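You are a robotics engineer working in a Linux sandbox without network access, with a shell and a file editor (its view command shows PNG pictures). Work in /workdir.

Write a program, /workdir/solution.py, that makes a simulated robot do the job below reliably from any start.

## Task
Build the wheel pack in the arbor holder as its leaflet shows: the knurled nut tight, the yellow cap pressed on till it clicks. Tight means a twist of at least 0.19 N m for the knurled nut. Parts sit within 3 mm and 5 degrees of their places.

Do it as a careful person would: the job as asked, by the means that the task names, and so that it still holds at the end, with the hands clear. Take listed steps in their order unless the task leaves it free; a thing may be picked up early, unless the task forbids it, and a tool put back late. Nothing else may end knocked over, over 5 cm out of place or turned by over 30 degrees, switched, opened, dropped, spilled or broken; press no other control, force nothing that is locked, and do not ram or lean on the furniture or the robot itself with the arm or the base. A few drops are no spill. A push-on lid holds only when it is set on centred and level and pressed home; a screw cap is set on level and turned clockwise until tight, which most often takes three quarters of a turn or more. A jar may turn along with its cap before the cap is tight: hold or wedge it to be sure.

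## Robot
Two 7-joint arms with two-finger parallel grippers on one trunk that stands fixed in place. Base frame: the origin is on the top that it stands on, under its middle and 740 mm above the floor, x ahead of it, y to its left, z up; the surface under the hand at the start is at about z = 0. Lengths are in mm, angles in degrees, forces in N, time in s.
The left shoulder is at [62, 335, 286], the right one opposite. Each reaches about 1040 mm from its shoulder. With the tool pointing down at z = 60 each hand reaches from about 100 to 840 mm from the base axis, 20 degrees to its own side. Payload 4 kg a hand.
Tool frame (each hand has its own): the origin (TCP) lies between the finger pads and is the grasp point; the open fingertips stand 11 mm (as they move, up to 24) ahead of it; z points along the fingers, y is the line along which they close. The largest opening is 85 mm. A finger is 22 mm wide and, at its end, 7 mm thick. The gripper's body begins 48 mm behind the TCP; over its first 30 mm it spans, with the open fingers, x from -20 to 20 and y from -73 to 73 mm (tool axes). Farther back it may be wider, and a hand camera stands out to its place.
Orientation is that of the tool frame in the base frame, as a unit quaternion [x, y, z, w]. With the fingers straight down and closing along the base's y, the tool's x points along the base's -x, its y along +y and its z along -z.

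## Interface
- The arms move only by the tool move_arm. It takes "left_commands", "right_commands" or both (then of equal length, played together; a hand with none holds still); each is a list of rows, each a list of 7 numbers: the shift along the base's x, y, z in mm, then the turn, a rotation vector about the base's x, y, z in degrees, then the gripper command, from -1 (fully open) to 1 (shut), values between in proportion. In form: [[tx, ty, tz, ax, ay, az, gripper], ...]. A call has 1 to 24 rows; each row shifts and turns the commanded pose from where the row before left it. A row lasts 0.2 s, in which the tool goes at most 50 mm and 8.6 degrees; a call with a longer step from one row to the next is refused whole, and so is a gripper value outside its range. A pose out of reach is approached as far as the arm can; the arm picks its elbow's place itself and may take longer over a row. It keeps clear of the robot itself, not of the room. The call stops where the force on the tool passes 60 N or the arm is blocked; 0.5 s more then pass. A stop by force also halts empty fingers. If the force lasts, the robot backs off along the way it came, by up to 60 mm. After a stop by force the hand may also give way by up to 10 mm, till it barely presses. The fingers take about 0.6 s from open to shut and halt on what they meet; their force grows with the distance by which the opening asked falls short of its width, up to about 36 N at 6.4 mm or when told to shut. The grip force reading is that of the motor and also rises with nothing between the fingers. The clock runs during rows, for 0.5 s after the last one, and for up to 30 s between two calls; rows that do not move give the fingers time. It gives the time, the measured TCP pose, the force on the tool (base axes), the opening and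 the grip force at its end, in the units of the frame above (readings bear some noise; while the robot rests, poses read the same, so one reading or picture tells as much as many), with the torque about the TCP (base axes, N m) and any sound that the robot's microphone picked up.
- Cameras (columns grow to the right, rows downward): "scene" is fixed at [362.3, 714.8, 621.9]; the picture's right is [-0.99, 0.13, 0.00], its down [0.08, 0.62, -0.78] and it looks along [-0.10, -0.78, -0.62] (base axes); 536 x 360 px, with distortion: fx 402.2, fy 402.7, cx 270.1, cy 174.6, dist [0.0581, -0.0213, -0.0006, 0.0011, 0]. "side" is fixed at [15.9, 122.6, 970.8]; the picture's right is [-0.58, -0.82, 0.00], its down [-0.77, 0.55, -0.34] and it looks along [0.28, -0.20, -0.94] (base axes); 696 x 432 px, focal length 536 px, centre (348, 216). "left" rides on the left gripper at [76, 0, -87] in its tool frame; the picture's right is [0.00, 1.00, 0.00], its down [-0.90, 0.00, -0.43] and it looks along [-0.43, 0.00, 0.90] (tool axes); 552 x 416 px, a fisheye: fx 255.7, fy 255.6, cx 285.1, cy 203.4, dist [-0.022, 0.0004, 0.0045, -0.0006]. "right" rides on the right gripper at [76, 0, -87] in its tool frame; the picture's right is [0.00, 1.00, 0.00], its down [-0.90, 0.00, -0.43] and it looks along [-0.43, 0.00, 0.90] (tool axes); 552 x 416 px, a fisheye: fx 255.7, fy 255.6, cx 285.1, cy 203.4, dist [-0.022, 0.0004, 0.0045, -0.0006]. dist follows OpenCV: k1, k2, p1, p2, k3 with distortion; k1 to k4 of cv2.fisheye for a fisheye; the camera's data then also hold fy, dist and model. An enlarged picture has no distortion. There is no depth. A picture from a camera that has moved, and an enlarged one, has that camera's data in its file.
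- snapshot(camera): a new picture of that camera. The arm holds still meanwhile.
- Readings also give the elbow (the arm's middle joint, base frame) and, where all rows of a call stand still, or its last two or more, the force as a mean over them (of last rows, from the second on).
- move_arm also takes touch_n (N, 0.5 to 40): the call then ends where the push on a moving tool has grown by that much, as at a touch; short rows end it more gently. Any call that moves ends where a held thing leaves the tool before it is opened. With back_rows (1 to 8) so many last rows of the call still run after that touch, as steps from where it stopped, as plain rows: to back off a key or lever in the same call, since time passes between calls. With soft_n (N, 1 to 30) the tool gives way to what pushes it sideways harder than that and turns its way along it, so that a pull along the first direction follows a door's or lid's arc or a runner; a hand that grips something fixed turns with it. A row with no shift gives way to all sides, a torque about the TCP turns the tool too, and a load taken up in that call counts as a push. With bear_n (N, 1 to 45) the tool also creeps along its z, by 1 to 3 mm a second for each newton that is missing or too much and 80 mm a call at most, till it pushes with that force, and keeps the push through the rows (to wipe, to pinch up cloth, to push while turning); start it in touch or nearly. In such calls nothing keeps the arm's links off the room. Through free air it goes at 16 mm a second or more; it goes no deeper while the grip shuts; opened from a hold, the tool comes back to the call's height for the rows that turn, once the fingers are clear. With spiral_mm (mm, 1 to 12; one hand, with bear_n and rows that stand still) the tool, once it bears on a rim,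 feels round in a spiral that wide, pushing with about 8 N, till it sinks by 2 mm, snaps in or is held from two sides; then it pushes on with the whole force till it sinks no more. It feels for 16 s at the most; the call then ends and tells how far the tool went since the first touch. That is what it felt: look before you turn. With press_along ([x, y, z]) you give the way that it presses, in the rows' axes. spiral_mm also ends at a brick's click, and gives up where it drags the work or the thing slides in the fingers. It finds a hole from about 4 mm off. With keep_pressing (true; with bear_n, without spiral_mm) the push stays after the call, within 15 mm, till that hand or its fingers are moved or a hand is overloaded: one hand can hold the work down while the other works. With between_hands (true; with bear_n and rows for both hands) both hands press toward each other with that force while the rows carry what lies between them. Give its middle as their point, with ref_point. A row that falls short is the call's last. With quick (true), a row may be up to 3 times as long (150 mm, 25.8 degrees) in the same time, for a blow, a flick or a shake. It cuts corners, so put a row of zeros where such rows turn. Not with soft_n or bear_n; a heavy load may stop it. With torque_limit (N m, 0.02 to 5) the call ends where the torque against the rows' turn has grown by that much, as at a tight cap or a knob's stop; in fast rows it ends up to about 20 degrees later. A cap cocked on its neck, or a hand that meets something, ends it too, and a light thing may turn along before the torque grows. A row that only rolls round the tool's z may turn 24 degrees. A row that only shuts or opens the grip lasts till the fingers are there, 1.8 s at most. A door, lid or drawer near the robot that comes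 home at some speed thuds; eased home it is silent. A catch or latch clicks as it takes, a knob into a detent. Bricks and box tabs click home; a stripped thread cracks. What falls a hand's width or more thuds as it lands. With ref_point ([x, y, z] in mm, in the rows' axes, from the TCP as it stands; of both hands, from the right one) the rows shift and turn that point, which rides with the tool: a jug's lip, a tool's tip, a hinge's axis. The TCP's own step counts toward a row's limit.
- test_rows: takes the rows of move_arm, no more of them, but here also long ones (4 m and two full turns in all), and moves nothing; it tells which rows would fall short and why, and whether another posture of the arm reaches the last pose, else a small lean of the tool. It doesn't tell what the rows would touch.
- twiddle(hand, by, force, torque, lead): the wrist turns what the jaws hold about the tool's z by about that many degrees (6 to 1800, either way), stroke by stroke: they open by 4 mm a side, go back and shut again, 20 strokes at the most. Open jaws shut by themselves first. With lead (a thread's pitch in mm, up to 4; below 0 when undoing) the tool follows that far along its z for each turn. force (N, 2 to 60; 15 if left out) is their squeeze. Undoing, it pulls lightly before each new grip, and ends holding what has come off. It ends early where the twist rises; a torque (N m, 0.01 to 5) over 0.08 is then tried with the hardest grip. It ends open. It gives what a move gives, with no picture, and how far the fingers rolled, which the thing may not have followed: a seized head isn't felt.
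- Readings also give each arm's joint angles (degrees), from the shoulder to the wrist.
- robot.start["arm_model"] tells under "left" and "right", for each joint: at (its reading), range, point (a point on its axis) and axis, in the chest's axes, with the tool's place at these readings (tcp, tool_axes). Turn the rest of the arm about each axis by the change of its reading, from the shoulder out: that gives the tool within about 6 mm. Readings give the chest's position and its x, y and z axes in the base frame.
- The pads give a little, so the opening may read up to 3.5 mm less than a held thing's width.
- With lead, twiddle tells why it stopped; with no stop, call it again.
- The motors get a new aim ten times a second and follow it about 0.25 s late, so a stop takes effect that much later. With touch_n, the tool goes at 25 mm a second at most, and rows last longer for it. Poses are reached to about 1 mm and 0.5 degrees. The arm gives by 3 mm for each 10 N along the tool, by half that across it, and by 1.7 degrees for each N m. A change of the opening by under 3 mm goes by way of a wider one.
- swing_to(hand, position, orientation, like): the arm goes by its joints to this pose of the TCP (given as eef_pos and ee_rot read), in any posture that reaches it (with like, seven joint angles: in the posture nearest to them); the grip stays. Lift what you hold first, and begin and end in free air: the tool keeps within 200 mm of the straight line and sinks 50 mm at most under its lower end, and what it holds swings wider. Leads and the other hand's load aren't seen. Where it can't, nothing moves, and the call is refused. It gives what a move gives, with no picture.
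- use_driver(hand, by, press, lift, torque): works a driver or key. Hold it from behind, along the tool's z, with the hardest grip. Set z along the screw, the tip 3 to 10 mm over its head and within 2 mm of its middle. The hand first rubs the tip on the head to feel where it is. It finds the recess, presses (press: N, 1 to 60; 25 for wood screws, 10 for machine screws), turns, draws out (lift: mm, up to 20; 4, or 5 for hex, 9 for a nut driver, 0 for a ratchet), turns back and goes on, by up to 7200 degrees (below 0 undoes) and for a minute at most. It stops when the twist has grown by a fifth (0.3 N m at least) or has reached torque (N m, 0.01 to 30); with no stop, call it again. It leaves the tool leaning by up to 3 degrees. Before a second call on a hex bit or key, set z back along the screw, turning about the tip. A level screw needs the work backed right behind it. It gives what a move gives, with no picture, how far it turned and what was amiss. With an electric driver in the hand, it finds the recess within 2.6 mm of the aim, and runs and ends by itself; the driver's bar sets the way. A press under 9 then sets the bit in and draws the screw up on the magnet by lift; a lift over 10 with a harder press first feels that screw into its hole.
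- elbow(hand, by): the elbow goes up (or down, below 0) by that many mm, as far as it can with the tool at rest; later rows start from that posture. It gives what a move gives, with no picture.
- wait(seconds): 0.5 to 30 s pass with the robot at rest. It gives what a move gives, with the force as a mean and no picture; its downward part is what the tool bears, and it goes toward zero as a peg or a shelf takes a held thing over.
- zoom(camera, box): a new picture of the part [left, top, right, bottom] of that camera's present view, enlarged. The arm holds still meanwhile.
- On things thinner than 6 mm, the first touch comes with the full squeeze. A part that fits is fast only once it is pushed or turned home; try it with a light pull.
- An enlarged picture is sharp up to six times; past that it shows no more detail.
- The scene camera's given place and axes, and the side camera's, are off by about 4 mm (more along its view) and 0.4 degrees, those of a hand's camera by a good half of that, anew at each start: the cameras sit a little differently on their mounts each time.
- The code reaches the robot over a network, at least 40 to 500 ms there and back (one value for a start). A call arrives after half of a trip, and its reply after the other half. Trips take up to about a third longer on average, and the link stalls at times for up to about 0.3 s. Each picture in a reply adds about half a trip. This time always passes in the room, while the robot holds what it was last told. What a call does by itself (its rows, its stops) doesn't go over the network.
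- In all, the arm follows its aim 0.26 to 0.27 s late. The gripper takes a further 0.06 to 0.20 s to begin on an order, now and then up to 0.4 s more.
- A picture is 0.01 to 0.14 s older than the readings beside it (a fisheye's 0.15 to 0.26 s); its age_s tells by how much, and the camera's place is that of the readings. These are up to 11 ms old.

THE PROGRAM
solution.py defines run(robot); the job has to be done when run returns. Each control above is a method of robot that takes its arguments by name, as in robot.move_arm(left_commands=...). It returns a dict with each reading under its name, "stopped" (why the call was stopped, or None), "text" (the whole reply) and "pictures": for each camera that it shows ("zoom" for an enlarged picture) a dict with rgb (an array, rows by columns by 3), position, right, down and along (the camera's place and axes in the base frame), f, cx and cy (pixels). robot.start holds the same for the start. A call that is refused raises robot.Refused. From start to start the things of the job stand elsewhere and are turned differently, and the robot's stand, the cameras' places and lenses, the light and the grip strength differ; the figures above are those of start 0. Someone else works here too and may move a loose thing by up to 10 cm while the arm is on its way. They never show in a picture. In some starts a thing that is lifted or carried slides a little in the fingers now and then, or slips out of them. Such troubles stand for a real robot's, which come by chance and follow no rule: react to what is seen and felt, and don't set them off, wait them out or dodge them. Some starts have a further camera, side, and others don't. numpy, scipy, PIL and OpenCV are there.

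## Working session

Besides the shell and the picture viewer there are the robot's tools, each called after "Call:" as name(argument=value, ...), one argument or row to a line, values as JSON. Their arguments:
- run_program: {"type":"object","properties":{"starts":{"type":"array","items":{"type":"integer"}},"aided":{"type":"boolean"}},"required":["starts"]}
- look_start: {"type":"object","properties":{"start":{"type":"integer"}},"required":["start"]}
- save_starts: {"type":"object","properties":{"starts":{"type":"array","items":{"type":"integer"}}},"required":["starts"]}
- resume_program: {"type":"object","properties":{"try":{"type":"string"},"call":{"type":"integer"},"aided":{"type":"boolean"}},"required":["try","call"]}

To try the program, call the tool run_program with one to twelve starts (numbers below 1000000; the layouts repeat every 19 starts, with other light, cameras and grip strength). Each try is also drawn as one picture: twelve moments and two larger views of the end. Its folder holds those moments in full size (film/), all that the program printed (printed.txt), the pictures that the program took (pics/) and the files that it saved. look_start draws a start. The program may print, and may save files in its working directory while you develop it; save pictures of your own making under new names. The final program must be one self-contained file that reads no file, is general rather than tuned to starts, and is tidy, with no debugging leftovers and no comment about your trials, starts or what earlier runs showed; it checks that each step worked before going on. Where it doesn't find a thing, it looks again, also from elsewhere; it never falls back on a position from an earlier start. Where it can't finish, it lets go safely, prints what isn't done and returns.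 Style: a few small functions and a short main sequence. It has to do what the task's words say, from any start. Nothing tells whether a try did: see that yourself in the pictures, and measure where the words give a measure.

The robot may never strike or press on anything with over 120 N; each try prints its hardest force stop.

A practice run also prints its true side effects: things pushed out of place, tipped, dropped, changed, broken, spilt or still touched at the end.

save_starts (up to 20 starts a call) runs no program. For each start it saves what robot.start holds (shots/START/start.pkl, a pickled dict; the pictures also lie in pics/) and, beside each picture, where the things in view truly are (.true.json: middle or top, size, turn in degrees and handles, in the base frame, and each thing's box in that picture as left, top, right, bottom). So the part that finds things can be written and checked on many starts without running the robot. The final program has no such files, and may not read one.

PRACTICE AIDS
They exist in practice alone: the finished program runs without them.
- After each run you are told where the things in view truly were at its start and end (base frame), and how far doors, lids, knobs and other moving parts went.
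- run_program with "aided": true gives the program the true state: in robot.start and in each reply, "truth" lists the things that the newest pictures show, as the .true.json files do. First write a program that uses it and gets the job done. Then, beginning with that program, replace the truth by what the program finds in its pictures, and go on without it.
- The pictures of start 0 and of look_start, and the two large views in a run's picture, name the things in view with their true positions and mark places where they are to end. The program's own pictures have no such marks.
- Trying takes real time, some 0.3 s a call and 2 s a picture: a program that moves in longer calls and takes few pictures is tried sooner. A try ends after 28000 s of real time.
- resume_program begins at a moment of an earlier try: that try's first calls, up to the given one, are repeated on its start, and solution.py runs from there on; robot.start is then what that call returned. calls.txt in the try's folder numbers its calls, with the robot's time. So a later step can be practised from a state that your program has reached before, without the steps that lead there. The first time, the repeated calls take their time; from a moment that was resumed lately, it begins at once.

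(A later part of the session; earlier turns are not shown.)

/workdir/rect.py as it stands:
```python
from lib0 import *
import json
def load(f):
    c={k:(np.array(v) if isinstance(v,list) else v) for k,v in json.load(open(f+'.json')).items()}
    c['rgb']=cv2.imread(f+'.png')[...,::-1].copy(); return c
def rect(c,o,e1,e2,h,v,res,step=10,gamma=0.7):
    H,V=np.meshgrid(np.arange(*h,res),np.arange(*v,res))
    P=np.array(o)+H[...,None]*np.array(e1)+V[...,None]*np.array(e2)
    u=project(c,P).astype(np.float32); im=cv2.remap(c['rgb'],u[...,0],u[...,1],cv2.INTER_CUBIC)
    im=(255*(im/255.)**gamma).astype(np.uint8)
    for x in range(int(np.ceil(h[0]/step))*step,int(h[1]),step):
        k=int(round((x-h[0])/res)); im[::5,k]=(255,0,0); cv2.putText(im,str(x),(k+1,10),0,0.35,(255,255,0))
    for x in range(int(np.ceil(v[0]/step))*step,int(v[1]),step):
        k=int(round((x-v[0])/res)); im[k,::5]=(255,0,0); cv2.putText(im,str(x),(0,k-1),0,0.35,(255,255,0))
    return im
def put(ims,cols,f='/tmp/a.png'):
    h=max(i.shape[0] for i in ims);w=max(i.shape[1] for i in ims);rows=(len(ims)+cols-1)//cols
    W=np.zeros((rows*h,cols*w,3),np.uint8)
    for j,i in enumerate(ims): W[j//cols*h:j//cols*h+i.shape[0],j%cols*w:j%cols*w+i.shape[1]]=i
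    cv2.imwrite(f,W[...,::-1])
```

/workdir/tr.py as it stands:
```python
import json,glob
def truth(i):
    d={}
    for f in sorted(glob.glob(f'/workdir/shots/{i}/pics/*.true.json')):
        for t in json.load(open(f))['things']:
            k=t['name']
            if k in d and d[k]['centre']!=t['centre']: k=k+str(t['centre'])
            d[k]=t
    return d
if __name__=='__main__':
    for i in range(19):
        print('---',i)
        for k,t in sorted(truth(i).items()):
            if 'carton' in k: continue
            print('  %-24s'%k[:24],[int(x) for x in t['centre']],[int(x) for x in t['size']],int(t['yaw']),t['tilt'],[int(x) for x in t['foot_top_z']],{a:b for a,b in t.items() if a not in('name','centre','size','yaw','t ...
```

```bash
cd /workdir && cat src/70_looking* src/75_grips*
```

```text
# ---------------------------------------------------------------- looking around

PARKED = np.array([0, -15, 0, 50, 0, 70, 0.0])
ROWS = (((250, 0), (400, 12)), ((200, -15), (330, 5), (430, 25)))  # two sets of stations for overviews: the tool's x and lean
LIKELY, SURE = 0.3, 0.42  # the scores from which a find is worth a closer look, and from which it counts


class Job:
    """What is known of the work place."""

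    def __init__(self, robot):
        self.arms = [Arm(robot, "left"), Arm(robot, "right")]  # the one at work comes first
        self.parts = kit()
        self.holder = np.array([300.0, 100, 0]), np.eye(3)  # till it is seen, the walls are taken to be near
        self.ground = self.heights = np.full(CELLS.shape[:2], 200, np.float32)
        self.surveys = 0

    def room(self, *without):
        return Room(np.maximum(self.heights, part_heights(part for part in self.known if part not in without)), self.holder)

    @property
    def known(self):
        return [part for part in self.parts if part.pose is not None]

    @property
    def stack(self):
        return [part for part in self.parts if part.fitted]


def park(job, arm):
    if np.abs(arm.joints - PARKED).max() > 10:
        travel(job.room(), arm, arm.chain(PARKED)[2])


def go(job, arm, pose):
    """Takes the arm to a pose in free air, with the other one out of its way."""
    job.arms.sort(key=lambda other: other is not arm)
    park(job, job.arms[1])
    travel(job.room(), arm, pose)


def overviews(job, stations):
    """Wide views of the bench from these stations (x, y, lean), each by the arm that it suits."""
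    room, views = job.room(), []
    for x, y, lean in stations:
        pose = np.array([x, y, 300.0]), tool(0, lean)
        costs = [strain(room, arm, [pose]) + 1.5 * k for k, arm in enumerate(job.arms)]
        if min(costs) < np.inf:
            arm = job.arms[int(np.argmin(costs))]
            go(job, arm, pose)
            views.append(arm.view(placed(pose, np.array([14, 0, 300])), 180))
    return views


def looking(point, azimuth, lean, off, height=345):
    """The tool's pose from which the camera, at that height, sees the point by so many degrees off the tool's z."""
    axes = tool(azimuth, lean)
    sight = axes @ turn(Y, -off)[:, 2]
    return point + sight * (height - point[2]) / sight[2] - axes @ CAMERA, axes


def viewpoints(job, arm, point, slope, without=()):
    """For each bearing from which the arm can look at the point at that slope: the cost, and the tool's pose."""
    room, everything, found = job.room(*without), job.room(), {}
    for bearing, height in product(range(0, 360, 20), (350, 400)):
        for pose in looking(point, bearing, 20 - slope, 20, height), looking(point, bearing + 180, slope - 5, -5, height):
            sight = np.linspace(point, placed(pose, CAMERA), 60)[4:]
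            cost = strain(everything, arm, [pose]) + height / 100 + 0.01 * angle(pose[1][:, 2], -Z)
            if cost < np.inf and everything.headroom(pose, hand_skin(OPEN)[::5]) > 25 and placed(pose, hand_skin(OPEN))[:, 2].min() > 225:
                cost += 4 * (room.near[0][cell_of(sight)] > sight[:, 2]).any() + np.abs(arm.solve(pose) - arm.joints).max() / 300
                found[bearing] = min(found.get(bearing, (np.inf,)), (cost, pose), key=lambda choice: choice[0])
    return found


def close_views(job, arm, point, radius, slope=28, without=()):
    """Two enlarged views of what lies around the point, from well apart."""
    found = viewpoints(job, arm, point, slope, without)
    if len(found) < 2:
        raise Failed(f"the {arm.side} camera cannot get there")
    pair = min(product(found, found), key=lambda ab: found[ab[0]][0] + found[ab[1]][0] + 4 * (heading(ab[0] - ab[1])[0] + 0.6) ** 2)
    arm.grip(OPEN)
    views = []
    for bearing in sorted(pair, key=lambda bearing: np.abs(arm.solve(found[bearing][1]) - arm.joints).max()):
        go(job, arm, found[bearing][1])
        views.append(arm.view(point, radius))
    return views


def measure_holder(job, arm):
    """Each arm measures the holder for itself, and with that the mount of its camera."""
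    point, views = job.holder[0] + 30 * Z, []
    ahead = np.degrees(np.arctan2(*(point - arm.shoulder)[1::-1]))
    for azimuth, lean, off in ((-110, 0, 20), (0, 10, -5), (110, 0, 20), (55, 0, 20), (-55, 0, 20), (0, -10, 20)):
        pose = looking(point, ahead + azimuth, lean, off)
        if strain(job.room(), arm, [pose]) < np.inf:
            go(job, arm, pose)
            views.append(arm.view(point, 80))
        measured = calibrate(views, job.holder) if len(views) >= 3 else None
        if measured:
            arm.holder, arm.mount = measured
            return
    raise Failed("the holder does not show well enough to measure it")


def locate_holder(job):
    for arm in job.arms:
        park(job, arm)
    views = []
    for stations in ([(300, 90, 5), (300, -70, 5)], [(400, 0, 10), (250, 0, 0)], [(320, 240, 5), (320, -220, 5)]):
        views += overviews(job, stations)
        pose, score = find_holder(views)
        if score > 0.45:
            job.holder = pose
            for arm in list(job.arms):
                measure_holder(job, arm)
            job.holder = job.arms[0].holder
            return
    raise Failed("the holder was not found")


def sweep(job, near=None):
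    """Overviews in rows across the bench, from other stations after each survey; or only of the stretch near a point."""
    rows = ROWS[job.surveys % 2]
    places = job.holder[0][1] + np.arange(-385, 560, 110) + 35 * (job.surveys % 3)
    if near is not None:
        places = sorted(sorted(places, key=lambda y: abs(y - near[1]))[:3])
    stations = [(x, y, lean) for k, y in enumerate(places) for x, lean in rows[::(-1) ** k]]
    return overviews(job, stations if job.arms[0].side == "right" else stations[::-1])


def survey(job):
    """Looks over the whole bench for the loose parts and for what stands in the way."""
    views = sweep(job)
    job.ground, job.surveys = ground_heights(views, job.holder), job.surveys + 1
    loose = [part for part in job.parts if not part.fitted]
    for part in loose:
        part.lose()
    for part in sorted(loose, key=lambda part: (-max(part.shape.radius, 20), part.colour in ("grey", "black"), part.colour)):
        pose, score = find(views, part, job.known, job.ground)
        part.pose = pose if score > LIKELY else None
    job.heights = bench_heights(views, job.ground, job.known)


def middle_of(part, pose=None):
    """The part's middle, and the radius around it that a picture has to show."""
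    shape = part.shape
    return placed(pose or part.pose, (shape.low + shape.high) / 2 * Z), np.hypot(shape.radius, (shape.high - shape.low) / 2) + 20


def inspect(job, arm, part):
    """Measures the part's pose from near by."""
    views = close_views(job, arm, *middle_of(part), slope=36 if part.shape is ARBOR else 28, without=[part])
    fits = [fit_near(views, part, part.pose[0]), rated(views, part, polished(views, part.shape, [part.pose]))]
    pose, score = max(fits, key=lambda fit: fit[1])
    if score < SURE - 0.07 * (part.shape is ARBOR):
        part.missed.append(part.pose[0])
        part.lose(part.pose[0])
        raise Failed(f"the {part.name} is not where it was seen")
    part.pose = refine(views, part.shape, pose, reaches=(0.7, 0.5, 0.5, 0.4))[0]
    if part.shape is ARBOR:
        part.pose = foot_pose(views, part.pose)


def on_holder(arm, part, height, yaw=0):
    """The part's pose on the holder, at that height over its seat."""
    return arm.holder[0] + (part.seat + height) * Z, arm.holder[1] @ turn(Z, yaw)


def check_seat(job, part, height):
    """Looks whether the part is on the holder, at that height over its seat. Gives its pose there, or None."""
    seat = on_holder(job.arms[0], part, height)
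    views = close_views(job, job.arms[0], *middle_of(part, seat), slope=38, without=job.stack)
    poses = [shifted(seat, z * Z) for z in (0, -2, 2)]
    pose, score = rated(views, part, best_fit(views, part.shape, poses, reaches=(2, 1.5, 1, 1, 0.7, 0.7), freedom=np.eye(6)[:3]))
    return pose if score > LIKELY and np.linalg.norm(pose[0] - seat[0]) < 2.9 else None


def seated(job, part):
    part.pose = check_seat(job, part, part.loose)
    part.fitted = part.pose is not None
    return part.fitted


def look_on_pack(job, part):
    """Looks for a part that has stuck on its way to its seat, or has fallen onto the pack. Gives whether it is there."""
    arm, fits = job.arms[0], []
    views = close_views(job, arm, arm.holder[0] + 150 * Z, 120, slope=45, without=job.stack)
    masks, near = [view.mask(part.colour) for view in views], np.linalg.norm(CELLS - arm.holder[0], axis=-1) < 40
    for floor in np.arange(max(part.seat + part.shape.low - 45, 25), ARBOR_TOP, 18):
        seeds = peaks(views, masks, floor + 15, part.shape.radius, 2, near)
        fits += [fit_near(views, part, seed, floor) for seed in [arm.holder[0], *seeds]]
    pose, score = max(fits, key=lambda fit: fit[1])
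    if score > SURE:
        part.pose, part.fitted = pose, np.linalg.norm(pose[0] - on_holder(arm, part, part.loose)[0]) < 2.9
    return score > SURE


def relocate(job, part):
    """Looks for a lost part: on the pack if it was over it, around the place where it was lost, then everywhere."""
    last, part.last = part.last, None
    if last is not None:
        if np.linalg.norm((last - job.holder[0])[:2]) < 45 and (seated(job, part) or look_on_pack(job, part)):
            return
        pose, score = find(sweep(job, last), part, job.known, job.ground)
        if score > SURE + 0.08:
            part.pose = pose
            return
    survey(job)
    if part.pose is None and not (part.tried and look_on_pack(job, part)):
        raise Failed(f"the {part.name} was not found")


# ---------------------------------------------------------------- choosing a grip

LEANS = (0, 15, 30, 40, 48, 56, 70, 80, 90, -15, -30, -45, -60, -75, -90)  # of the tool against the part's axis
OVERTURNED = (100, 110, 125, 140, 180, -100, -110, -125, -140)


@dataclass(eq=False)
class Plan:
    """A way to pick a part up."""
    pose: tuple  # of the tool as it grips
    hold: Hold
    opening: float  # with which the fingers come
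    cost: float
    arm: Arm = None
    direct: bool = False  # whether it leads straight to the holder

    @property
    def hover(self):
        return shifted(self.pose, -HOVER * self.pose[1][:, 2])

    def resembles(self, other):
        return np.linalg.norm(self.pose[0] - other.pose[0]) < 10 and np.linalg.norm(turn_vector(self.pose[1] @ other.pose[1].T)) < 25


def round_grasps(part, leans):
    """The ways to grip the part across its axis from one side, as plans in the part's own frame."""
    for (rank, (radius, low, high)), lean in product(enumerate(part.bands), leans):
        axes, tip, line = tool(0, lean), tip_depth(2 * radius), np.outer(np.arange(low + 0.25, high, 0.5), Z)
        heights = (20, 26, 34, 44, 52, 60, 92, 100) if high - low > 50 else np.arange(high + 3, low, -3)[:7]
        shifts = [(0, 0), (0, 3), (0, 6), (0, 9)] if abs(lean) > 15 else [(0, 3), (0, 9)] + [(5, 3), (-5, 3)] * (lean == 0)
        for height, (aside, depth), gap in product(heights, shifts, (6, 3.5)):
            pose, opening = (height * Z + axes @ [aside, 0, depth - tip], axes), min(2 * (radius + gap), OPEN)
            x, _, z = placed(inverse(pose), line).T
            contact = 0.5 * ((np.abs(x) < 10) & (z < tip - 1) & (z > tip - 36)).sum()
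            skin = placed(inverse(pose), part.shape.skin[::3])
            if contact >= 4.5 and not in_hand(skin, 2 * radius, 3) and not in_hand(skin, opening, 3):
                weak = 0.4 * max(min(10, high - low - 1) - contact, 0) + 0.04 * max(18 - contact, 0) + (9 - depth) * abs(axes[0, 2]) / 5
                cost = weak + abs(aside) / 4 + 3 * rank + 0.01 * abs(lean) + (lean < 0) + 2 * (gap < 6)
                yield Plan(pose, Hold(part, inverse(pose), 2 * radius), opening, cost)


def end_grasps(part):
    """The ways to grip a small part by its two ends, which frees one that has rolled against something."""
    shape, axes = part.shape, np.array([Y, Z, X]).T
    width = shape.high - shape.low
    if shape.radius <= 30 and shape is not ARBOR:
        for aside, short, gap in product((0, 6, -6), (0, 0.4 * shape.radius), (6, 3.5)):
            pose = axes @ [aside, 0, -short - tip_depth(width)], axes
            yield Plan(pose, Hold(part, inverse(pose), width), width + 2 * gap, 6 + abs(aside) / 4 + short / 6 + 2 * (gap < 6))


def ways_to_grip(part, grasps):
    """These grasps from all sides, the likeliest first."""
    centre, axes = part.pose
    flips = [axes, axes @ turn(X, 180)] if part.reversible else [axes]
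    sides = [(azimuth, flip @ turn(Z, azimuth)) for flip in flips for azimuth in range(0, 360, 10)]
    ways = []
    for grasp, (azimuth, side) in product(grasps, sides):
        pose, hold = compose((centre, side), grasp.pose), grasp.hold
        tilt = np.degrees(np.arccos(min(abs(pose[1][2, 2]), 1)))
        if tilt < 72 and pose[1][2, 2] < 0:
            cost = grasp.cost + 0.02 * tilt + 3 * pose[1][2, 1] ** 2
            if part.shape is ARBOR:
                hold = replace(hold, pose=compose(hold.pose, (0 * Z, turn(Z, -azimuth % 90))))
                lever = np.linalg.norm((placed(pose, 12 * Z) - placed(part.pose, BALANCE * Z))[:2])
                cost += 0.1 * max(lever - 8, 0) + 0.3 * max(lever - 22, 0)
            ways.append(Plan(pose, hold, grasp.opening, cost))
    return sorted(ways, key=lambda way: way.cost)


def plan_grip(room, arms, part, grasps, onward):
    """The cheapest plan to pick the part up, or None. onward(arm, hold) gives the cost of what is to follow."""
    best, least, known = None, np.inf, {}
    for way in ways_to_grip(part, grasps):
        if way.cost > least:
            break
        pose, fingers = way.pose, hand_skin(way.opening)
        cost = way.cost + room.crowding(placed(pose, np.vstack([fingers, hand_skin(way.hold.width)])))
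        if cost >= least:
            continue
        cost += max(room.crowding(placed(shifted(pose, -back * pose[1][:, 2]), fingers)) for back in (15, HOVER)) / 2
        cost += 6 * sum(way.resembles(other) for other in part.tried)
        for arm in arms:
            key, total = (arm, way.hold.pose[0].tobytes(), way.hold.pose[1].tobytes()), cost + 0.5 * (arm is not arms[0])
            if total + known.get(key, 0) < least:
                total += strain(room, arm, column(pose, way.hold))
                if total < least and strain(room, arm, column(way.hover)) < np.inf:
                    known[key] = known[key] if key in known else onward(arm, way.hold)
                    if total + known[key] < least:
                        least = total + known[key]
                        best = replace(way, cost=least, arm=arm)
    return best


def placing(room, arm, hold, places):
    """Of these poses for the held part the one that suits the arm best: its cost, and the tool's pose there."""
    best = np.inf, None
    for place in places:
        pose = compose(place, inverse(hold.pose))
        cost = strain(room, arm, column(pose, hold)) if pose[1][2, 2] < 0.1 else np.inf
        if cost < best[0]:
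            cost += room.crowding(placed(pose, np.vstack([hand_skin(hold.width), hand_skin(hold.release)])))
            cost += np.abs(arm.solve(pose) - arm.joints).max() / 200 if arm.hold else 0
            best = min(best, (cost, pose), key=lambda choice: choice[0])
    return best


def fitting(room, stack, arm, hold):
    """The best way to bring the held part as far down to its seat as the hand can go: its cost, and the tool's pose."""
    part = hold.part
    points = np.vstack([np.zeros((1, 3))] + [other.shape.skin[::5] + other.seat * Z for other in stack])
    way = part.mouth - part.seat - part.shape.low
    for height in [part.loose] if part.loose else np.arange(0, way - 3.5, 2):
        near = placed(hold.pose, points - (part.seat + height) * Z)
        if not in_hand(near, hold.width, 4) and not in_hand(near, hold.release, 4):
            yaws = range(0, 360, 90 if part.shape is ARBOR else 15)
            cost, pose = placing(room, arm, hold, [on_holder(arm, part, height, yaw) for yaw in yaws])
            return cost + 0.06 * max(height - 15, 0) + max(9 - way + height, 0), pose
    return np.inf, None


def handy(arm, place):
    """Whether the arm can come at a part in this pose from its upper end."""
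    axis = place[1][:, 2]
    return axis[2] > 0.5 or (axis[0] < 0.1 and 350 < np.linalg.norm(place[0] + 200 * axis + 240 * Z - arm.shoulder) < 600)


def setting_down(room, arm, hold):
    """The best way to set the held part on a free spot, upright if it can be: its cost, and the tool's pose."""
    shape, own = hold.part.shape, hold.pose[1]
    upright = np.degrees(np.arctan2(own[0, 2], -own[2, 2])) if abs(own[1, 2]) < 0.5 else 0
    for tilt, drop in ((0, 0), (97, 0)) if shape is ARBOR else ((0, 0), (25, 0), (90, 0), (90, 4)):
        turns = [tool(azimuth, upright - tilt * np.sign(upright)) @ own for azimuth in range(0, 360, 30)]
        places = [(spot + Z * (shape.depth(axes[:, 2]) + drop), axes) for spot in room.free_spots for axes in turns]
        cost, pose = placing(room, arm, hold, [place for place in places
                                               if handy(arm, place) and room.crowding(placed(place, shape.skin[::23]) + 4 * Z) == 0])
        if pose is not None:
            return cost + tilt / 30, pose
    return np.inf, None


def grip_to_move(job, part):
    """A plan by which the part can be set down in a better place or position."""
    room = job.room(part)
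    grasps = [*round_grasps(part, LEANS if part.reversible else LEANS + OVERTURNED), *end_grasps(part)]
    return plan_grip(room, job.arms, part, grasps, lambda arm, hold: setting_down(room, arm, hold)[0])


def grip_to_fit(job, part):
    """A plan that leads straight to the holder, unless it is much easier to set the part down first."""
    beside = job.room(part, *job.stack)
    direct = plan_grip(job.room(part), job.arms, part, round_grasps(part, LEANS),
                       lambda arm, hold: fitting(beside, job.stack, arm, hold)[0])
    detour = None if direct and direct.cost < 12 else grip_to_move(job, part)
    if detour and (not direct or detour.cost + 4 * (1 + len(part.tried)) < direct.cost):
        return detour
    return direct and replace(direct, direct=True)


def walled_in(job, part):
    """Whether the part lies where it will be hard to grip once the parts before it are on the holder."""
    if part.pose is None or np.linalg.norm((part.pose[0] - job.holder[0])[:2]) > 90:
        return False
    later, count = copy(job), job.parts.index(part)
    later.parts = [replace(p, pose=on_holder(job.arms[0], p, 0), fitted=True) for p in job.parts[:count]] + job.parts[count:]
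    plan = grip_to_fit(later, part)
    return not (plan and plan.direct and plan.cost < 7)
```

```bash
cd /workdir && cat src/80_job*; cat build.sh ev.sh lg.sh; cat dev/dev.py
```

```text
# ---------------------------------------------------------------- handling the parts

TOUCH = 7.0
DOWN = [0, 0, -1]


def holds_part(arm):
    return abs(arm.read("grip_width") - arm.hold.width + 1) < 3


def lift(arm):
    high = raised(arm.pose, arm.hold)
    if high[0][2] > arm.pose[0][2] + 15:
        arm.move(high, step=15)


def let_go(arm):
    """Opens the fingers a little and takes the hand straight up."""
    opening, arm.hold = max(arm.hold.release if arm.hold else 0, arm.read("grip_width") + 8), None
    arm.grip(opening)
    lift(arm)


def pick(job, part, choose):
    """Measures the part from near by, and picks it up by the plan that choose(job, part) gives."""
    plan = choose(job, part)
    inspect(job, plan.arm if plan else min(job.arms, key=lambda arm: np.linalg.norm(arm.shoulder - part.pose[0])), part)
    plan = choose(job, part)
    if plan is None:
        part.lose()
        raise Failed(f"there is no room to grip the {part.name}")
    part.tried.append(plan)
    grip(job, plan.arm, part, plan)
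    part.lose()
    part.missed.clear()
    plan.arm.move(shifted(plan.arm.pose, 20 * Z), step=4)
    lift(plan.arm)
    measure_hold(plan.arm)
    return plan


def grip(job, arm, part, plan):
    """Comes down over the part, looks at it once more, and shuts the fingers on it."""
    arm.grip(plan.opening)
    go(job, arm, raised(plan.hover))
    if arm.settle(plan.hover, touch_n=TOUCH):
        raise Failed(f"the hand met something over the {part.name}")
    pose, score = refine([arm.view(*middle_of(part))], part.shape, part.pose, reaches=(3, 2, 1, 1, 0.7), freedom=np.eye(6)[:2])
    if score < 0.25:
        raise Failed(f"the {part.name} has moved")
    goal = shifted(plan.pose, pose[0] - part.pose[0])
    stopped = any(arm.move(shifted(goal, -back * goal[1][:, 2]), step=2.5, touch_n=TOUCH) for back in (25, 12))
    if (stopped or arm.settle(goal, step=2.5, touch_n=TOUCH)) and np.linalg.norm(arm.pose[0] - goal[0]) > 3.5:
        raise Failed(f"the hand met something beside the {part.name}")
    arm.grip(0)
    centre = placed(inverse(arm.pose), placed(goal, plan.hold.pose[0]))
    arm.hold, arm.clicked = replace(plan.hold, pose=(centre * [1, 0, 1], plan.hold.pose[1])), False
    if not holds_part(arm):
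        arm.hold = None
        arm.grip(plan.opening)
        raise Failed(f"the fingers did not get the {part.name}")


def measure_hold(arm):
    """Looks how the part sits in the fingers. Gives by how much that has changed."""
    hold = arm.hold
    view = arm.view(*middle_of(hold.part, compose(arm.pose, hold.pose)))
    if not holds_part(arm):
        raise Failed(f"the {hold.part.name} slipped out")
    hand = compose(view.given, inverse(arm.camera))
    pose, score, change = between_pads(view, hold.part.shape, hand, compose(hand, hold.pose))
    if score < 0.25:
        raise Failed(f"the {hold.part.name} does not show clearly in the fingers")
    centre, axes = compose(inverse(hand), pose)
    hold.pose = centre * [1, 0, 1], axes
    return change


def at_height(hold, pose, height):
    """The tool's pose, shifted up or down till the held part's lower end is at that height."""
    return shifted(pose, Z * (height - placed(compose(pose, hold.pose), hold.part.shape.low * Z)[2]))


def bring_over(job, arm, height):
    """Holds the part upright at that height over the holder. Gives the lowest pose to which the hand can take it."""
    hold = arm.hold
    for _ in range(4):
        low = fitting(job.room(*job.stack), job.stack, arm, hold)[1]
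        if low is None:
            raise Failed(f"the {hold.part.name} needs another grip")
        place, over = compose(low, hold.pose), at_height(hold, low, height)
        if np.linalg.norm((over[0] - arm.pose[0])[:2]) > 15 or np.linalg.norm(turn_vector(over[1] @ arm.pose[1].T)) > 8:
            lift(arm)
            go(job, arm, raised(low, hold))
        stopped = arm.move(over, touch_n=TOUCH)
        if measure_hold(arm) < 3 and not stopped:
            return compose(place, inverse(hold.pose))
    raise Failed(f"the {hold.part.name} keeps sliding in the fingers")


def slide_down(arm, level, free):
    """Lowers the tool to that height in steps, giving way to what guides the part, till it is there or stays stuck."""
    stalls = 0
    for _ in range(30):
        height, push = arm.pose[0][2], (arm.read("force") - free)[:2]
        if height < level + 0.8 or stalls == 2 or not holds_part(arm):
            return
        way = np.r_[0.13 * push * (np.linalg.norm(push) > 2), max(level - height, -12), 0, 0, 0]
        stalls = stalls + 1 if arm.play([way / 4] * 4, touch_n=TOUCH) and arm.pose[0][2] > height - 1.5 else 0


def feel_for_fit(arm, way):
    """Bears lightly on the held part, and twists it by that many degrees about its axis or, with none, moves it in a spiral."""
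    if way:
        axis = (compose(arm.pose, arm.hold.pose)[0] - arm.pose[0]).tolist()
        arm.play([[0, 0, 0, 0, 0, np.sign(way)]] * abs(way), bear_n=8, press_along=DOWN, ref_point=axis, torque_limit=0.25)
    else:
        arm.play([np.zeros(6)], bear_n=8, press_along=DOWN, spiral_mm=4)


def insert(job, arm):
    """Brings the held part onto the holder, feels for the fit if it does not go at once, and lets go of it there."""
    hold, part, clear = arm.hold, arm.hold.part, (ARBOR_TOP if job.stack else SOCKET_TOP) + 10
    for ways in ((9, -18), (0, 12, -24)) if part.shape is ARBOR else ((0,), (0,)):
        low = bring_over(job, arm, clear)
        level = low[0][2] - 7 * bool(part.loose)
        entered = max(at_height(hold, low, part.mouth - (10 if part.shape is ARBOR else 5))[0][2], low[0][2] + 1)
        free = arm.read("force")
        arm.settle(at_height(hold, low, part.mouth + 4), step=4, touch_n=TOUCH)
        slide_down(arm, level, free)
        for way in ways:
            if arm.pose[0][2] > entered and holds_part(arm):
                feel_for_fit(arm, way)
                slide_down(arm, level, free)
        missed = part.loose and arm.pose[0][2] < level + 0.8
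        if arm.pose[0][2] <= entered and not missed:
            part.lose(job.holder[0])
            return let_go(arm)
        arm.move(at_height(hold, arm.pose, clear), step=8)
    raise Failed(f"the {part.name} does not go on")


def set_down(job, arm):
    """Sets the held part on a free spot."""
    hold, room = arm.hold, job.room()
    low = setting_down(room, arm, hold)[1]
    if low is None:
        low = room.free_spots[0] + Z * (2 - (hold.load() @ tool(0)[2]).min()), tool(0)
    go(job, arm, raised(low, hold))
    if not arm.move(shifted(low, 12 * Z), touch_n=TOUCH):
        arm.settle(low, step=1.5, touch_n=TOUCH)
    hold.part.pose = compose(arm.pose, hold.pose)
    let_go(arm)


def free_hand(job, arm):
    """Takes the hand up and clear; what it still holds is set down."""
    if arm.hold and arm.read("grip_width") < 3:
        arm.hold.part.lose(arm.pose[0])
        arm.hold = None
    lift(arm)
    if arm.hold:
        set_down(job, arm)


# ---------------------------------------------------------------- the job

PITCH, TIGHT = 1.75, 0.3  # of the arbor's thread (mm); the twist to which the nut is done up (N m)


def fit(job, part):
    """Brings the part onto the holder from wherever it is."""
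    if part.pose is None:
        relocate(job, part)
    if part.fitted:
        return
    plan = pick(job, part, grip_to_fit)
    if not plan.direct:
        raise Failed(f"the {part.name} needs another grip")
    insert(job, plan.arm)
    if not seated(job, part):
        raise Failed(f"the {part.name} is not on its seat")


def move_aside(job, part):
    if part.pose is None and part.last is not None:
        relocate(job, part)
    if walled_in(job, part):
        set_down(job, pick(job, part, grip_to_move).arm)


def make_room(job):
    """Moves away the parts that the growing pack would wall in."""
    for part in job.parts[2:]:
        with suppress(Failed):
            persist(job, 3, move_aside, part)


def stand_over(job, opening, height):
    """Takes the hand, pointing down and so far open, down the arbor's axis till its fingertips are at that height."""
    arm, room = job.arms[0], job.room()
    poses = [(arm.holder[0] + Z * (height + tip_depth(opening)), tool(azimuth)) for azimuth in range(0, 360, 15)]
    pose = min(poses, key=lambda pose: strain(room, arm, [pose]) + abs(arm.solve(pose)[6]) / 90)
    arm.grip(opening)
    go(job, arm, raised(pose))
    if arm.settle(shifted(pose, Z * max(ARBOR_TOP + 8 - height, 0)), touch_n=TOUCH) or arm.settle(pose, step=3, touch_n=TOUCH):
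        raise Failed("the hand met something over the arbor")
    return arm


def tighten(job, nut):
    """Runs the nut down its thread from above, and proves its twist with a slow turn."""
    arm = stand_over(job, 46, nut.pose[0][2] - 3)
    start, left = arm.pose[0][2], nut.pose[0][2] - nut.seat
    for _ in range(6):
        if arm.call("twiddle", by=1800, lead=PITCH, force=15, torque=TIGHT) or start - arm.pose[0][2] > left + 3:
            break
    nut.pose = shifted(nut.pose, -Z * min(start - arm.pose[0][2], left))
    arm.grip(0)
    tight = "torque" in (arm.play([[0, 0, 0, 0, 0, -0.4]] * 24, torque_limit=0.25) or "")
    let_go(arm)
    if not (tight and check_seat(job, nut, 0)):
        raise Failed("the nut is not tight on the bush")
    nut.loose = 0


def press(job, cap):
    """Presses on the cap with the shut fingertips, a little harder each time, till it clicks."""
    arm = stand_over(job, 0, cap.pose[0][2] + cap.shape.high + 6)
    for force in (18, 28, 38):
        arm.move(shifted(arm.pose, -18 * Z), step=1, touch_n=force)
        if arm.clicked:
            break
    lift(arm)
    if not (arm.clicked and check_seat(job, cap, 0)):
        raise Failed("the cap did not click")
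    cap.loose = 0


def persist(job, tries, step, *arguments):
    """Does the step; where it fails, frees the hand and starts it over."""
    for left in reversed(range(tries)):
        try:
            free_hand(job, job.arms[0])
            return step(job, *arguments)
        except Failed as failure:
            print(f"{failure}".capitalize() + ".")
            if not left:
                raise


def withdraw(job):
    """Parks both arms with empty hands. A part that finds no way to a free spot is set down where it is."""
    arm = job.arms[0]
    with suppress(Failed):
        free_hand(job, arm)
    if arm.hold:
        arm.move(at_height(arm.hold, arm.pose, 0), touch_n=TOUCH)
        let_go(arm)
    for arm in job.arms:
        with suppress(Failed):
            park(job, arm)


def run(robot):
    job = Job(robot)
    arbor, *rings, nut, cap = job.parts
    try:
        persist(job, 2, locate_holder)
        persist(job, 2, survey)
        make_room(job)
        persist(job, 12, fit, arbor)
        make_room(job)
        for part in rings + [nut]:
            persist(job, 12, fit, part)
        persist(job, 3, tighten, nut)
        persist(job, 12, fit, cap)
        persist(job, 2, press, cap)
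        print("The wheel pack is built.")
    except Failed:
        print("Not done:", ", ".join(part.name for part in job.parts if part.loose or not part.fitted))
    withdraw(job)
#!/bin/bash
# sol.py: library for offline tests; solution.py: with dev logging, or clean with "final"
cd /workdir; cat src/*.py > sol.py
if [ "$1" = final ]; then cp sol.py solution.py; else cat sol.py dev/dev.py > solution.py; fi
#!/bin/bash
# notable events of runs: ev.sh prefix
for d in /workdir/runs/$1*; do echo "#### $d"; grep -a 'FAILED\|REFUSED\|left the tool\|spiral\|heard\|seat False\|plan None\|change \([2-9]\|[0-9][0-9]\)\.[0-9] \|60 N\|blocked\|relocate\|set_down\|on pack\|TWIST\|\] route [0-9]* [1-9]' $d/log.txt | grep -av '\] \(fit\|insert\|pick\|move_aside\) FAILED' | sed 's/the commanded pose is.*\(\[.*\)$/\1/' | cut -c1-${2:-170}; done
#!/bin/bash
# short log of a run: lg.sh prefix [width]
d=$(ls -d /workdir/runs/${1:-}* | tail -1); echo $d; grep -a -v '^\[[0-9]* [0-9]*s\]     [lr] ' $d/log.txt | cut -c1-${2:-200}


# ================================================================ DEV ONLY
import pickle, time, os, sys, json, resource
np.set_printoptions(suppress=True, precision=1, linewidth=220)
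_log = open('log.txt', 'w')
class _G: cap = 3400; fails = 0; n = 0; t = 0; truth = {}; k = 0; job = None; cost = {}; t0 = time.time()
def L(*a): print(f'[{_G.n} {_G.t:.0f}s]', *a, file=_log, flush=True)
TN = {'arbor': 'wheel arbor', 'wide wheel': 'wide grinding wheel', 'narrow wheel': 'narrow grinding wheel', 'cup wheel': 'cup grinding wheel', 'yellow cap': 'thread cap'}
class _Robot:
    def __init__(s, r): s.r = r; s.start = r.start; s.Refused = r.Refused
    def __getattr__(s, name):
        def call(**kw):
            _G.n += 1; t0 = time.time()
            if t0 - _G.t0 > _G.cap: raise SystemExit('dev time cap')
            try: r = getattr(s.r, name)(**kw)
            except s.r.Refused as e: L('    REFUSED', name, e); raise
            _G.t = r.get('t', _G.t); c = _G.cost.setdefault(name, [0, 0]); c[0] += 1; c[1] += round(time.time() - t0, 1)
            for t in r.get('truth', []): _G.truth[t['name']] = t
            if name == 'wait' and 'heard' in r['text']: L('    wait', [x for x in r['text'].split('\n') if 'heard' in x])
            h = kw.get('hand') or ('left' if 'left_commands' in kw else 'right' if 'right_commands' in kw else None)
            if h:
                ex = [x for x in r['text'].split('\n') if not x.startswith(('left', 'right', 'chest', 't:', 'truth', 'stops so', 'stopped in'))]
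                rows = kw.get(h + '_commands'); d = f"{len(rows)}x{np.sum(rows, 0)[:6]}" if rows else ''
                L('   ', h[0], name[:5], d, {k: v for k, v in kw.items() if k not in ('hand', 'position', 'orientation', 'like', h + '_commands', 'touch_n')} or '', r[h + '_eef_pos'], 'F', r[h + '_force'], 'M', r[h + '_ft_torque'], 'w', r[h + '_grip_width'],
                  np.round(r[h + '_joint angles']).astype(int) if name == 'swing_to' else '', ('STOP ' + r['stopped'][:90]) if r['stopped'] else '', [x[:400] for x in ex] or '')
            return r
        return call
def _draw(v, shape, pose, sz=360):
    im = (255 * (np.clip(v.rgb, 0, 255) / 255.) ** 0.75).astype(np.uint8)
    if pose is not None:
        p, _, g, w = match(v, shape, pose, 0.6)
        for q, k in zip(v.project(p), w): cv2.circle(im, (int(q[0] * 4), int(q[1] * 4)), 6, (0, 255, 0) if k > 0.3 else (255, 0, 255), -1, shift=2)
    return cv2.resize(im, (sz, sz), interpolation=cv2.INTER_AREA)
_views = []
_view0 = Arm.view
def _view(s, *a):
    v = _view0(s, *a); _views.append(v); del _views[:-2]; return v
Arm.view = _view
def _save(tag, views, shape, pose):
    for v in views:
        _G.k += 1; im = _draw(v, shape, pose); cv2.putText(im, f'{_G.n} {tag}', (4, 14), 0, 0.45, (255, 255, 0)); cv2.imwrite(f'fit_{_G.k:03d}.jpg', im[..., ::-1])
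_last = {}
def _wrap(name, before=None, after=None):
    f = globals()[name]
    def g(*a, **kw):
        t = time.time()
        if before: before(*a, **kw)
        try: r = f(*a, **kw)
        except Failed as e:
            L(name, 'FAILED', e, *([f"{_last['near'][1]:.2f} {_last['rated'][1]:.2f}"] if name == 'inspect' and 'near' in _last else []))
            if name in ('inspect', 'grip', 'measure_hold'): _save(name + ' failed', _views[-2:] if name == 'inspect' else _views[-1:], None, None)
            _G.fails += name in ('fit', 'move_aside', 'tighten', 'press')
            if _G.fails > 13: raise SystemExit('dev failure cap')
            raise
        if after: after(r, time.time() - t, *a, **kw)
        return r
    globals()[name] = g
def _err(part, pose):
    T = _G.truth.get(TN.get(part.name, part.name))
    if pose is None: return 'None'
    c = pose[0] + pose[1][:, 2] * (56 if part.shape is ARBOR else 0)
    return f"{c} tilt {angle(pose[1][:, 2], Z):.1f} yaw {np.degrees(np.arctan2(pose[1][1, 0], pose[1][0, 0])) % 90:.1f}" + (f" TRUE {T['centre']} {T['tilt']} {T['yaw'] % 90}" if T else '')
def _dump(job, *a):
    _G.job = job
    def armstate(x):
        d = {k: v for k, v in vars(x).items() if k not in ('lens', 'robot')}
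        d['reading'] = {k: v for k, v in x.reading.items() if k != 'pictures'}
        d['hold'] = x.hold and (x.hold.part.name, x.hold.pose, x.hold.width); return d
    st = dict(holder=job.holder, ground=job.ground.astype(np.float16), surveys=job.surveys, last=[p.last for p in job.parts], heights=job.heights.astype(np.float16), parts=[(p.pose, p.fitted, p.loose, [t.pose for t in p.tried]) for p in job.parts], arms=[armstate(x) for x in job.arms])
    pickle.dump(st, open(f'state_{_G.n}.pkl', 'wb'))
def restore(job, path, keep_reading=False):
    st = pickle.load(open(path, 'rb')); job.holder = st['holder']; job.heights = st['heights'].astype(np.float32); job.ground = st.get('ground', st['heights']).astype(np.float32); job.surveys = st.get('surveys', 1)
    for p, l in zip(job.parts, st.get('last', [])): p.last = l
    for p, (pose, fitted, loose, tried) in zip(job.parts, st['parts']): p.pose, p.fitted, p.loose, p.tried = pose, fitted, loose, [Plan(t, None, 0, 0) for t in tried]
    by = {a.side: a for a in job.arms}; job.arms = [by[d['side']] for d in st['arms']]
    for a, d in zip(job.arms, st['arms']):
        for k, v in d.items():
            if k != 'reading' or keep_reading: setattr(a, k, v)
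        if a.hold: a.hold = Hold(next(p for p in job.parts if p.name == a.hold[0]), *a.hold[1:])
def _keep(name):
    return lambda r, t, *a, **k: _last.__setitem__(name, r)
def _mem(): return f'real {time.time() - _G.t0:.0f}s mem {resource.getrusage(0).ru_maxrss >> 10}'
_wrap('between_pads', after=_keep('pads')); _wrap('refine', after=_keep('refine')); _wrap('best_fit', after=_keep('best')); _wrap('fit_near', after=_keep('near')); _wrap('rated', after=_keep('rated'))
_wrap('find_holder', after=lambda r, t, v: L('holder', r[0][0], f'{r[1]:.2f}'))
_wrap('measure_holder', after=lambda r, t, job, arm: L('calib', arm.side, arm.holder[0], turn_vector(arm.holder[1]), arm.mount))
_wrap('find', after=lambda r, t, v, part, o, g: L('find', part.name, f'{r[1]:.2f}', _err(part, r[0]), f'{t:.0f}s'))
def _map(r, t, vs, ground, parts):
    m = np.dstack([mosaic(vs, [v.rgb[..., k] for v in vs], CELLS + 12 * Z) for k in range(3)]); H = np.maximum(r, part_heights(parts))
    cm = cv2.applyColorMap(np.uint8(np.clip(np.sqrt(H / 150), 0, 1) * 255), cv2.COLORMAP_TURBO)[..., ::-1]
    cv2.imwrite(f'map_{_G.n}.jpg', np.vstack([np.uint8(np.clip(x, 0, 255))[40:380][::-1, ::-1] for x in (1.3 * m, .5 * m + .6 * cm * (H > 0)[..., None])])[..., ::-1])
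_wrap('bench_heights', after=_map)
for _n in ('fit', 'tighten', 'press'):
    _wrap(_n, before=lambda job, part, n=_n: (_dump(job), L('=====', n, part.name, _mem())))
_wrap('inspect', after=lambda r, t, job, arm, part: (L('inspect', part.name, f"{_last['near'][1]:.2f} {_last['rated'][1]:.2f}", _err(part, part.pose)), _save('inspect', _views[-2:], FOOT if part.shape is ARBOR else part.shape, part.pose), _dump(job)))
def _plan(r, t, *a):
    if r is None: return L('plan None', f'{t:.1f}s')
    h = r.hold.pose; L('plan', r.hold.part.name, r.arm.side, f'cost {r.cost:.1f} lean {np.degrees(np.arctan2(h[1][0, 2], -h[1][2, 2])):.0f} tcp', inverse(h)[0], 'open', r.opening, 'z', np.round(r.pose[1][:, 2] * 100), 'x', np.round(r.pose[1][:, 0] * 100), f'{t:.1f}s')
_wrap('plan_grip', after=_plan)
def _hold(r, t, arm):
    h = arm.hold; L('hold', h.pose[0], 'axis', np.round(h.pose[1][:, 2] * 100, 1), f"score {_last['pads'][1]:.2f} change {r:.1f}", _err(h.part, compose(arm.pose, h.pose))); _save('hold', _views[-1:], h.part.shape, compose(arm.pose, h.pose))
_wrap('measure_hold', after=_hold)
_wrap('grip', after=lambda r, t, job, arm, part, plan: (L('gripped', f"hover score {_last['refine'][1]:.2f} shift", _last['refine'][0][0] - part.pose[0]), _save('hover', _views[-1:], part.shape, _last['refine'][0])))
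_wrap('pick', after=lambda r, t, job, *a: _dump(job))
_wrap('bring_over', after=lambda r, t, job, arm, h: (L('over; low', r[0]), _dump(job)))
_wrap('slide_down', after=lambda r, t, arm, level, f: L(f'slid, short {arm.pose[0][2] - level:.1f}'))
_wrap('set_down', before=lambda job, arm: L('set_down', arm.hold.part.name))
_wrap('relocate', before=lambda job, part: L('relocate', part.name, part.last))
_wrap('look_on_pack', after=lambda r, t, job, part: L('on pack', r, _err(part, part.pose), f'{t:.0f}s'))
_wrap('route', after=lambda r, t, *a: (len(r) > 3 or t > 1) and L('route', len(r), f'{t:.1f}s'))
_wrap('check_seat', after=lambda r, t, job, part, h: (L('seat', r is not None, f"{_last['best'][1]:.2f} {_last['rated'][1]:.2f}", _last['best'][0][0] - on_holder(job.arms[0], part, h)[0], _err(part, _last['best'][0])), _save('seat', _views[-2:], part.shape, _last['best'][0])))
for _n in ('insert', 'move_aside', 'survey', 'locate_holder'): _wrap(_n)
_run0, _Job0 = run, Job
class Job(_Job0):
    def __init__(s, robot):
        if os.path.exists('/workdir/resume.txt') and robot.start['t'] > 0:
            path = open('/workdir/resume.txt').read().strip(); st = robot.start
            robot.start = dict(st, pictures=pickle.load(open(os.path.dirname(path) + '/lens.pkl', 'rb')))
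            _Job0.__init__(s, robot); restore(s, path); _G.n = int(path.split('_')[-1][:-4])
        else: _Job0.__init__(s, robot)
        pickle.dump({a.side: a.lens for a in s.arms}, open('lens.pkl', 'wb')); _G.job = s
def run(robot):
    robot = _Robot(robot)
    try:
        if os.path.exists('/workdir/dev/exp.py') and robot.start['t'] > 0: exec(open('/workdir/dev/exp.py').read(), globals()); experiment(Job(robot))
        else: _run0(robot)
    except (Failed, SystemExit) as e: print('ENDED', repr(e))
    finally: L(_G.cost, time.process_time()); print(f'calls {_G.n} sim {_G.t:.0f}s real {time.time() - _G.t0:.0f}s mem {resource.getrusage(0).ru_maxrss >> 10}')
if os.path.exists('/workdir/dev/patch.py'): exec(open('/workdir/dev/patch.py').read())
```

```bash
cd /workdir && cat t19.py t20.py && time python3 t19.py 26
```

```text
# offline planner test on data/scene_N.pkl
from sol import *
import pickle,time,sys,types
from tr import truth
np.set_printoptions(suppress=True,precision=1,linewidth=200)
TN={'arbor':'wheel arbor','wide wheel':'wide grinding wheel','narrow wheel':'narrow grinding wheel','cup wheel':'cup grinding wheel','yellow cap':'thread cap'}
def scene(n):
    S=pickle.load(open(f'data/scene_{n}.pkl','rb')); st=pickle.load(open(f'shots/{n%19}/start.pkl','rb'))
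    job=Job(types.SimpleNamespace(start=st)); job.holder=S['holder']; job.ground=job.heights=S['H'].astype(np.float32); T=truth(n%19)
    for a in job.arms: a.holder=job.holder
    for p,pose in zip(job.parts,S['poses']):
        t=T.get(TN.get(p.name,p.name)); p.pose=pose
        if t and p.name!='arbor' and (pose is None or np.linalg.norm(pose[0]-t['centre'])>9): p.pose=np.array(t['centre'],float),turn(Y,t['tilt'])
        if p.name=='arbor' and t['tilt']==0: p.pose=pose[0],turn(Z,t['yaw'])
    return job
def lean(pl): return np.degrees(np.arctan2(pl.hold.pose[1][0,2],-pl.hold.pose[1][2,2]))
def aside(job,p,pl):
    c,low=setting_down(job.room(p),pl.arm,pl.hold); p.pose=compose(low,pl.hold.pose); return f'{p.name[:3]} MOVE {pl.arm.side[0]}{lean(pl):.0f} w{pl.hold.width:.0f} c{pl.cost:.0f} to {angle(p.pose[1][:,2],Z):.0f} -> '
if __name__=='__main__':
  for n in map(int,sys.argv[1:]):
    job=scene(n); o=f'{n%19:2d} '; t0=time.time(); tm=0
    for p in job.parts:
        for q in job.parts[2:] if len(job.stack)<2 else []:
            if walled_in(job,q): pl=grip_to_move(job,q); o+=aside(job,q,pl) if pl else q.name+' STUCK '
        for k in range(3):
            t=time.time(); pl=grip_to_fit(job,p); tm=max(tm,time.time()-t)
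            if pl is None: o+=f'{p.name[:3]} NONE | '; break
            c,low=fitting(job.room(p,*job.stack),job.stack,pl.arm,pl.hold)
            if pl.direct:
                o+=f'{p.name[:3]} {pl.arm.side[0]}{lean(pl):.0f} c{pl.cost:.0f} f{compose(low,pl.hold.pose)[0][2]-p.seat:.0f} | '; job.arms.sort(key=lambda a:a is not pl.arm); break
            o+=aside(job,p,pl)
        p.pose=on_holder(job.arms[0],p,0); p.fitted=True
    print(o,f'{time.time()-t0:.0f}s max {tm:.0f}s',flush=True)
from t19 import *
from dat import load
from rect import put
cal=pickle.load(open('data/cal.pkl','rb'))
def cm(H,top=150): return cv2.applyColorMap(np.uint8(np.clip(np.sqrt(np.maximum(H,0)/top),0,1)*255),cv2.COLORMAP_TURBO)[...,::-1]
out=[];out2=[]
for a in sys.argv[1:]:
    n,k,r=map(int,a.split(',')); job=scene(n); p=job.parts[k]
    V,M,th,st=load(n)
    for h in M: M[h][:]=cal[n][h][1]
    c=middle_of(p)[0]; P=lattice(np.linspace(r,-r,360),np.linspace(r,-r,360),[0])[:,:,0]+[c[0],c[1],14]
    vs=showing(V['survey'],c,1); m=np.dstack([mosaic(vs,[v.rgb[...,k] for v in vs],P) for k in range(3)])
    for q in job.parts[:k]: q.pose=on_holder(job.arms[0],q,0)
    H=job.room().heights[cell_of(P)]
    out.append(np.uint8(np.clip(m*1.3,0,255))); out2.append(np.uint8(cm(H))); print(n%19,p.name,c,p.pose[1][:,2]*100,job.holder[0])
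put(out+out2,len(out))
 7 arb l-75 c36 f0 | blu r-0 c6 f70 | wid l40 c3 f12 | bla r30 c2 f2 | nar l-0 c2 f28 | red r-0 c1 f14 | cup l-0 c1 f0 | bra l-0 c0 f14 | knu r-15 c5 f10 | yel r-0 c2 f1 |  36s max 11s
real	0m36.986s
user	0m36.844s
sys	0m0.108s
```

```bash
cd /workdir && cat rect.py | head -30; python3 t20.py 26,0,220
```

```text
from lib0 import *
import json
def load(f):
    c={k:(np.array(v) if isinstance(v,list) else v) for k,v in json.load(open(f+'.json')).items()}
    c['rgb']=cv2.imread(f+'.png')[...,::-1].copy(); return c
def rect(c,o,e1,e2,h,v,res,step=10,gamma=0.7):
    H,V=np.meshgrid(np.arange(*h,res),np.arange(*v,res))
    P=np.array(o)+H[...,None]*np.array(e1)+V[...,None]*np.array(e2)
    u=project(c,P).astype(np.float32); im=cv2.remap(c['rgb'],u[...,0],u[...,1],cv2.INTER_CUBIC)
    im=(255*(im/255.)**gamma).astype(np.uint8)
    for x in range(int(np.ceil(h[0]/step))*step,int(h[1]),step):
        k=int(round((x-h[0])/res)); im[::5,k]=(255,0,0); cv2.putText(im,str(x),(k+1,10),0,0.35,(255,255,0))
    for x in range(int(np.ceil(v[0]/step))*step,int(v[1]),step):
        k=int(round((x-v[0])/res)); im[k,::5]=(255,0,0); cv2.putText(im,str(x),(0,k-1),0,0.35,(255,255,0))
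    return im
def put(ims,cols,f='/tmp/a.png'):
    h=max(i.shape[0] for i in ims);w=max(i.shape[1] for i in ims);rows=(len(ims)+cols-1)//cols
    W=np.zeros((rows*h,cols*w,3),np.uint8)
    for j,i in enumerate(ims): W[j//cols*h:j//cols*h+i.shape[0],j%cols*w:j%cols*w+i.shape[1]]=i
    cv2.imwrite(f,W[...,::-1])
7 arbor [509.5 402.2  15.8] [  3.7  99.2 -12. ] [363.9  -9.5   0. ]
```

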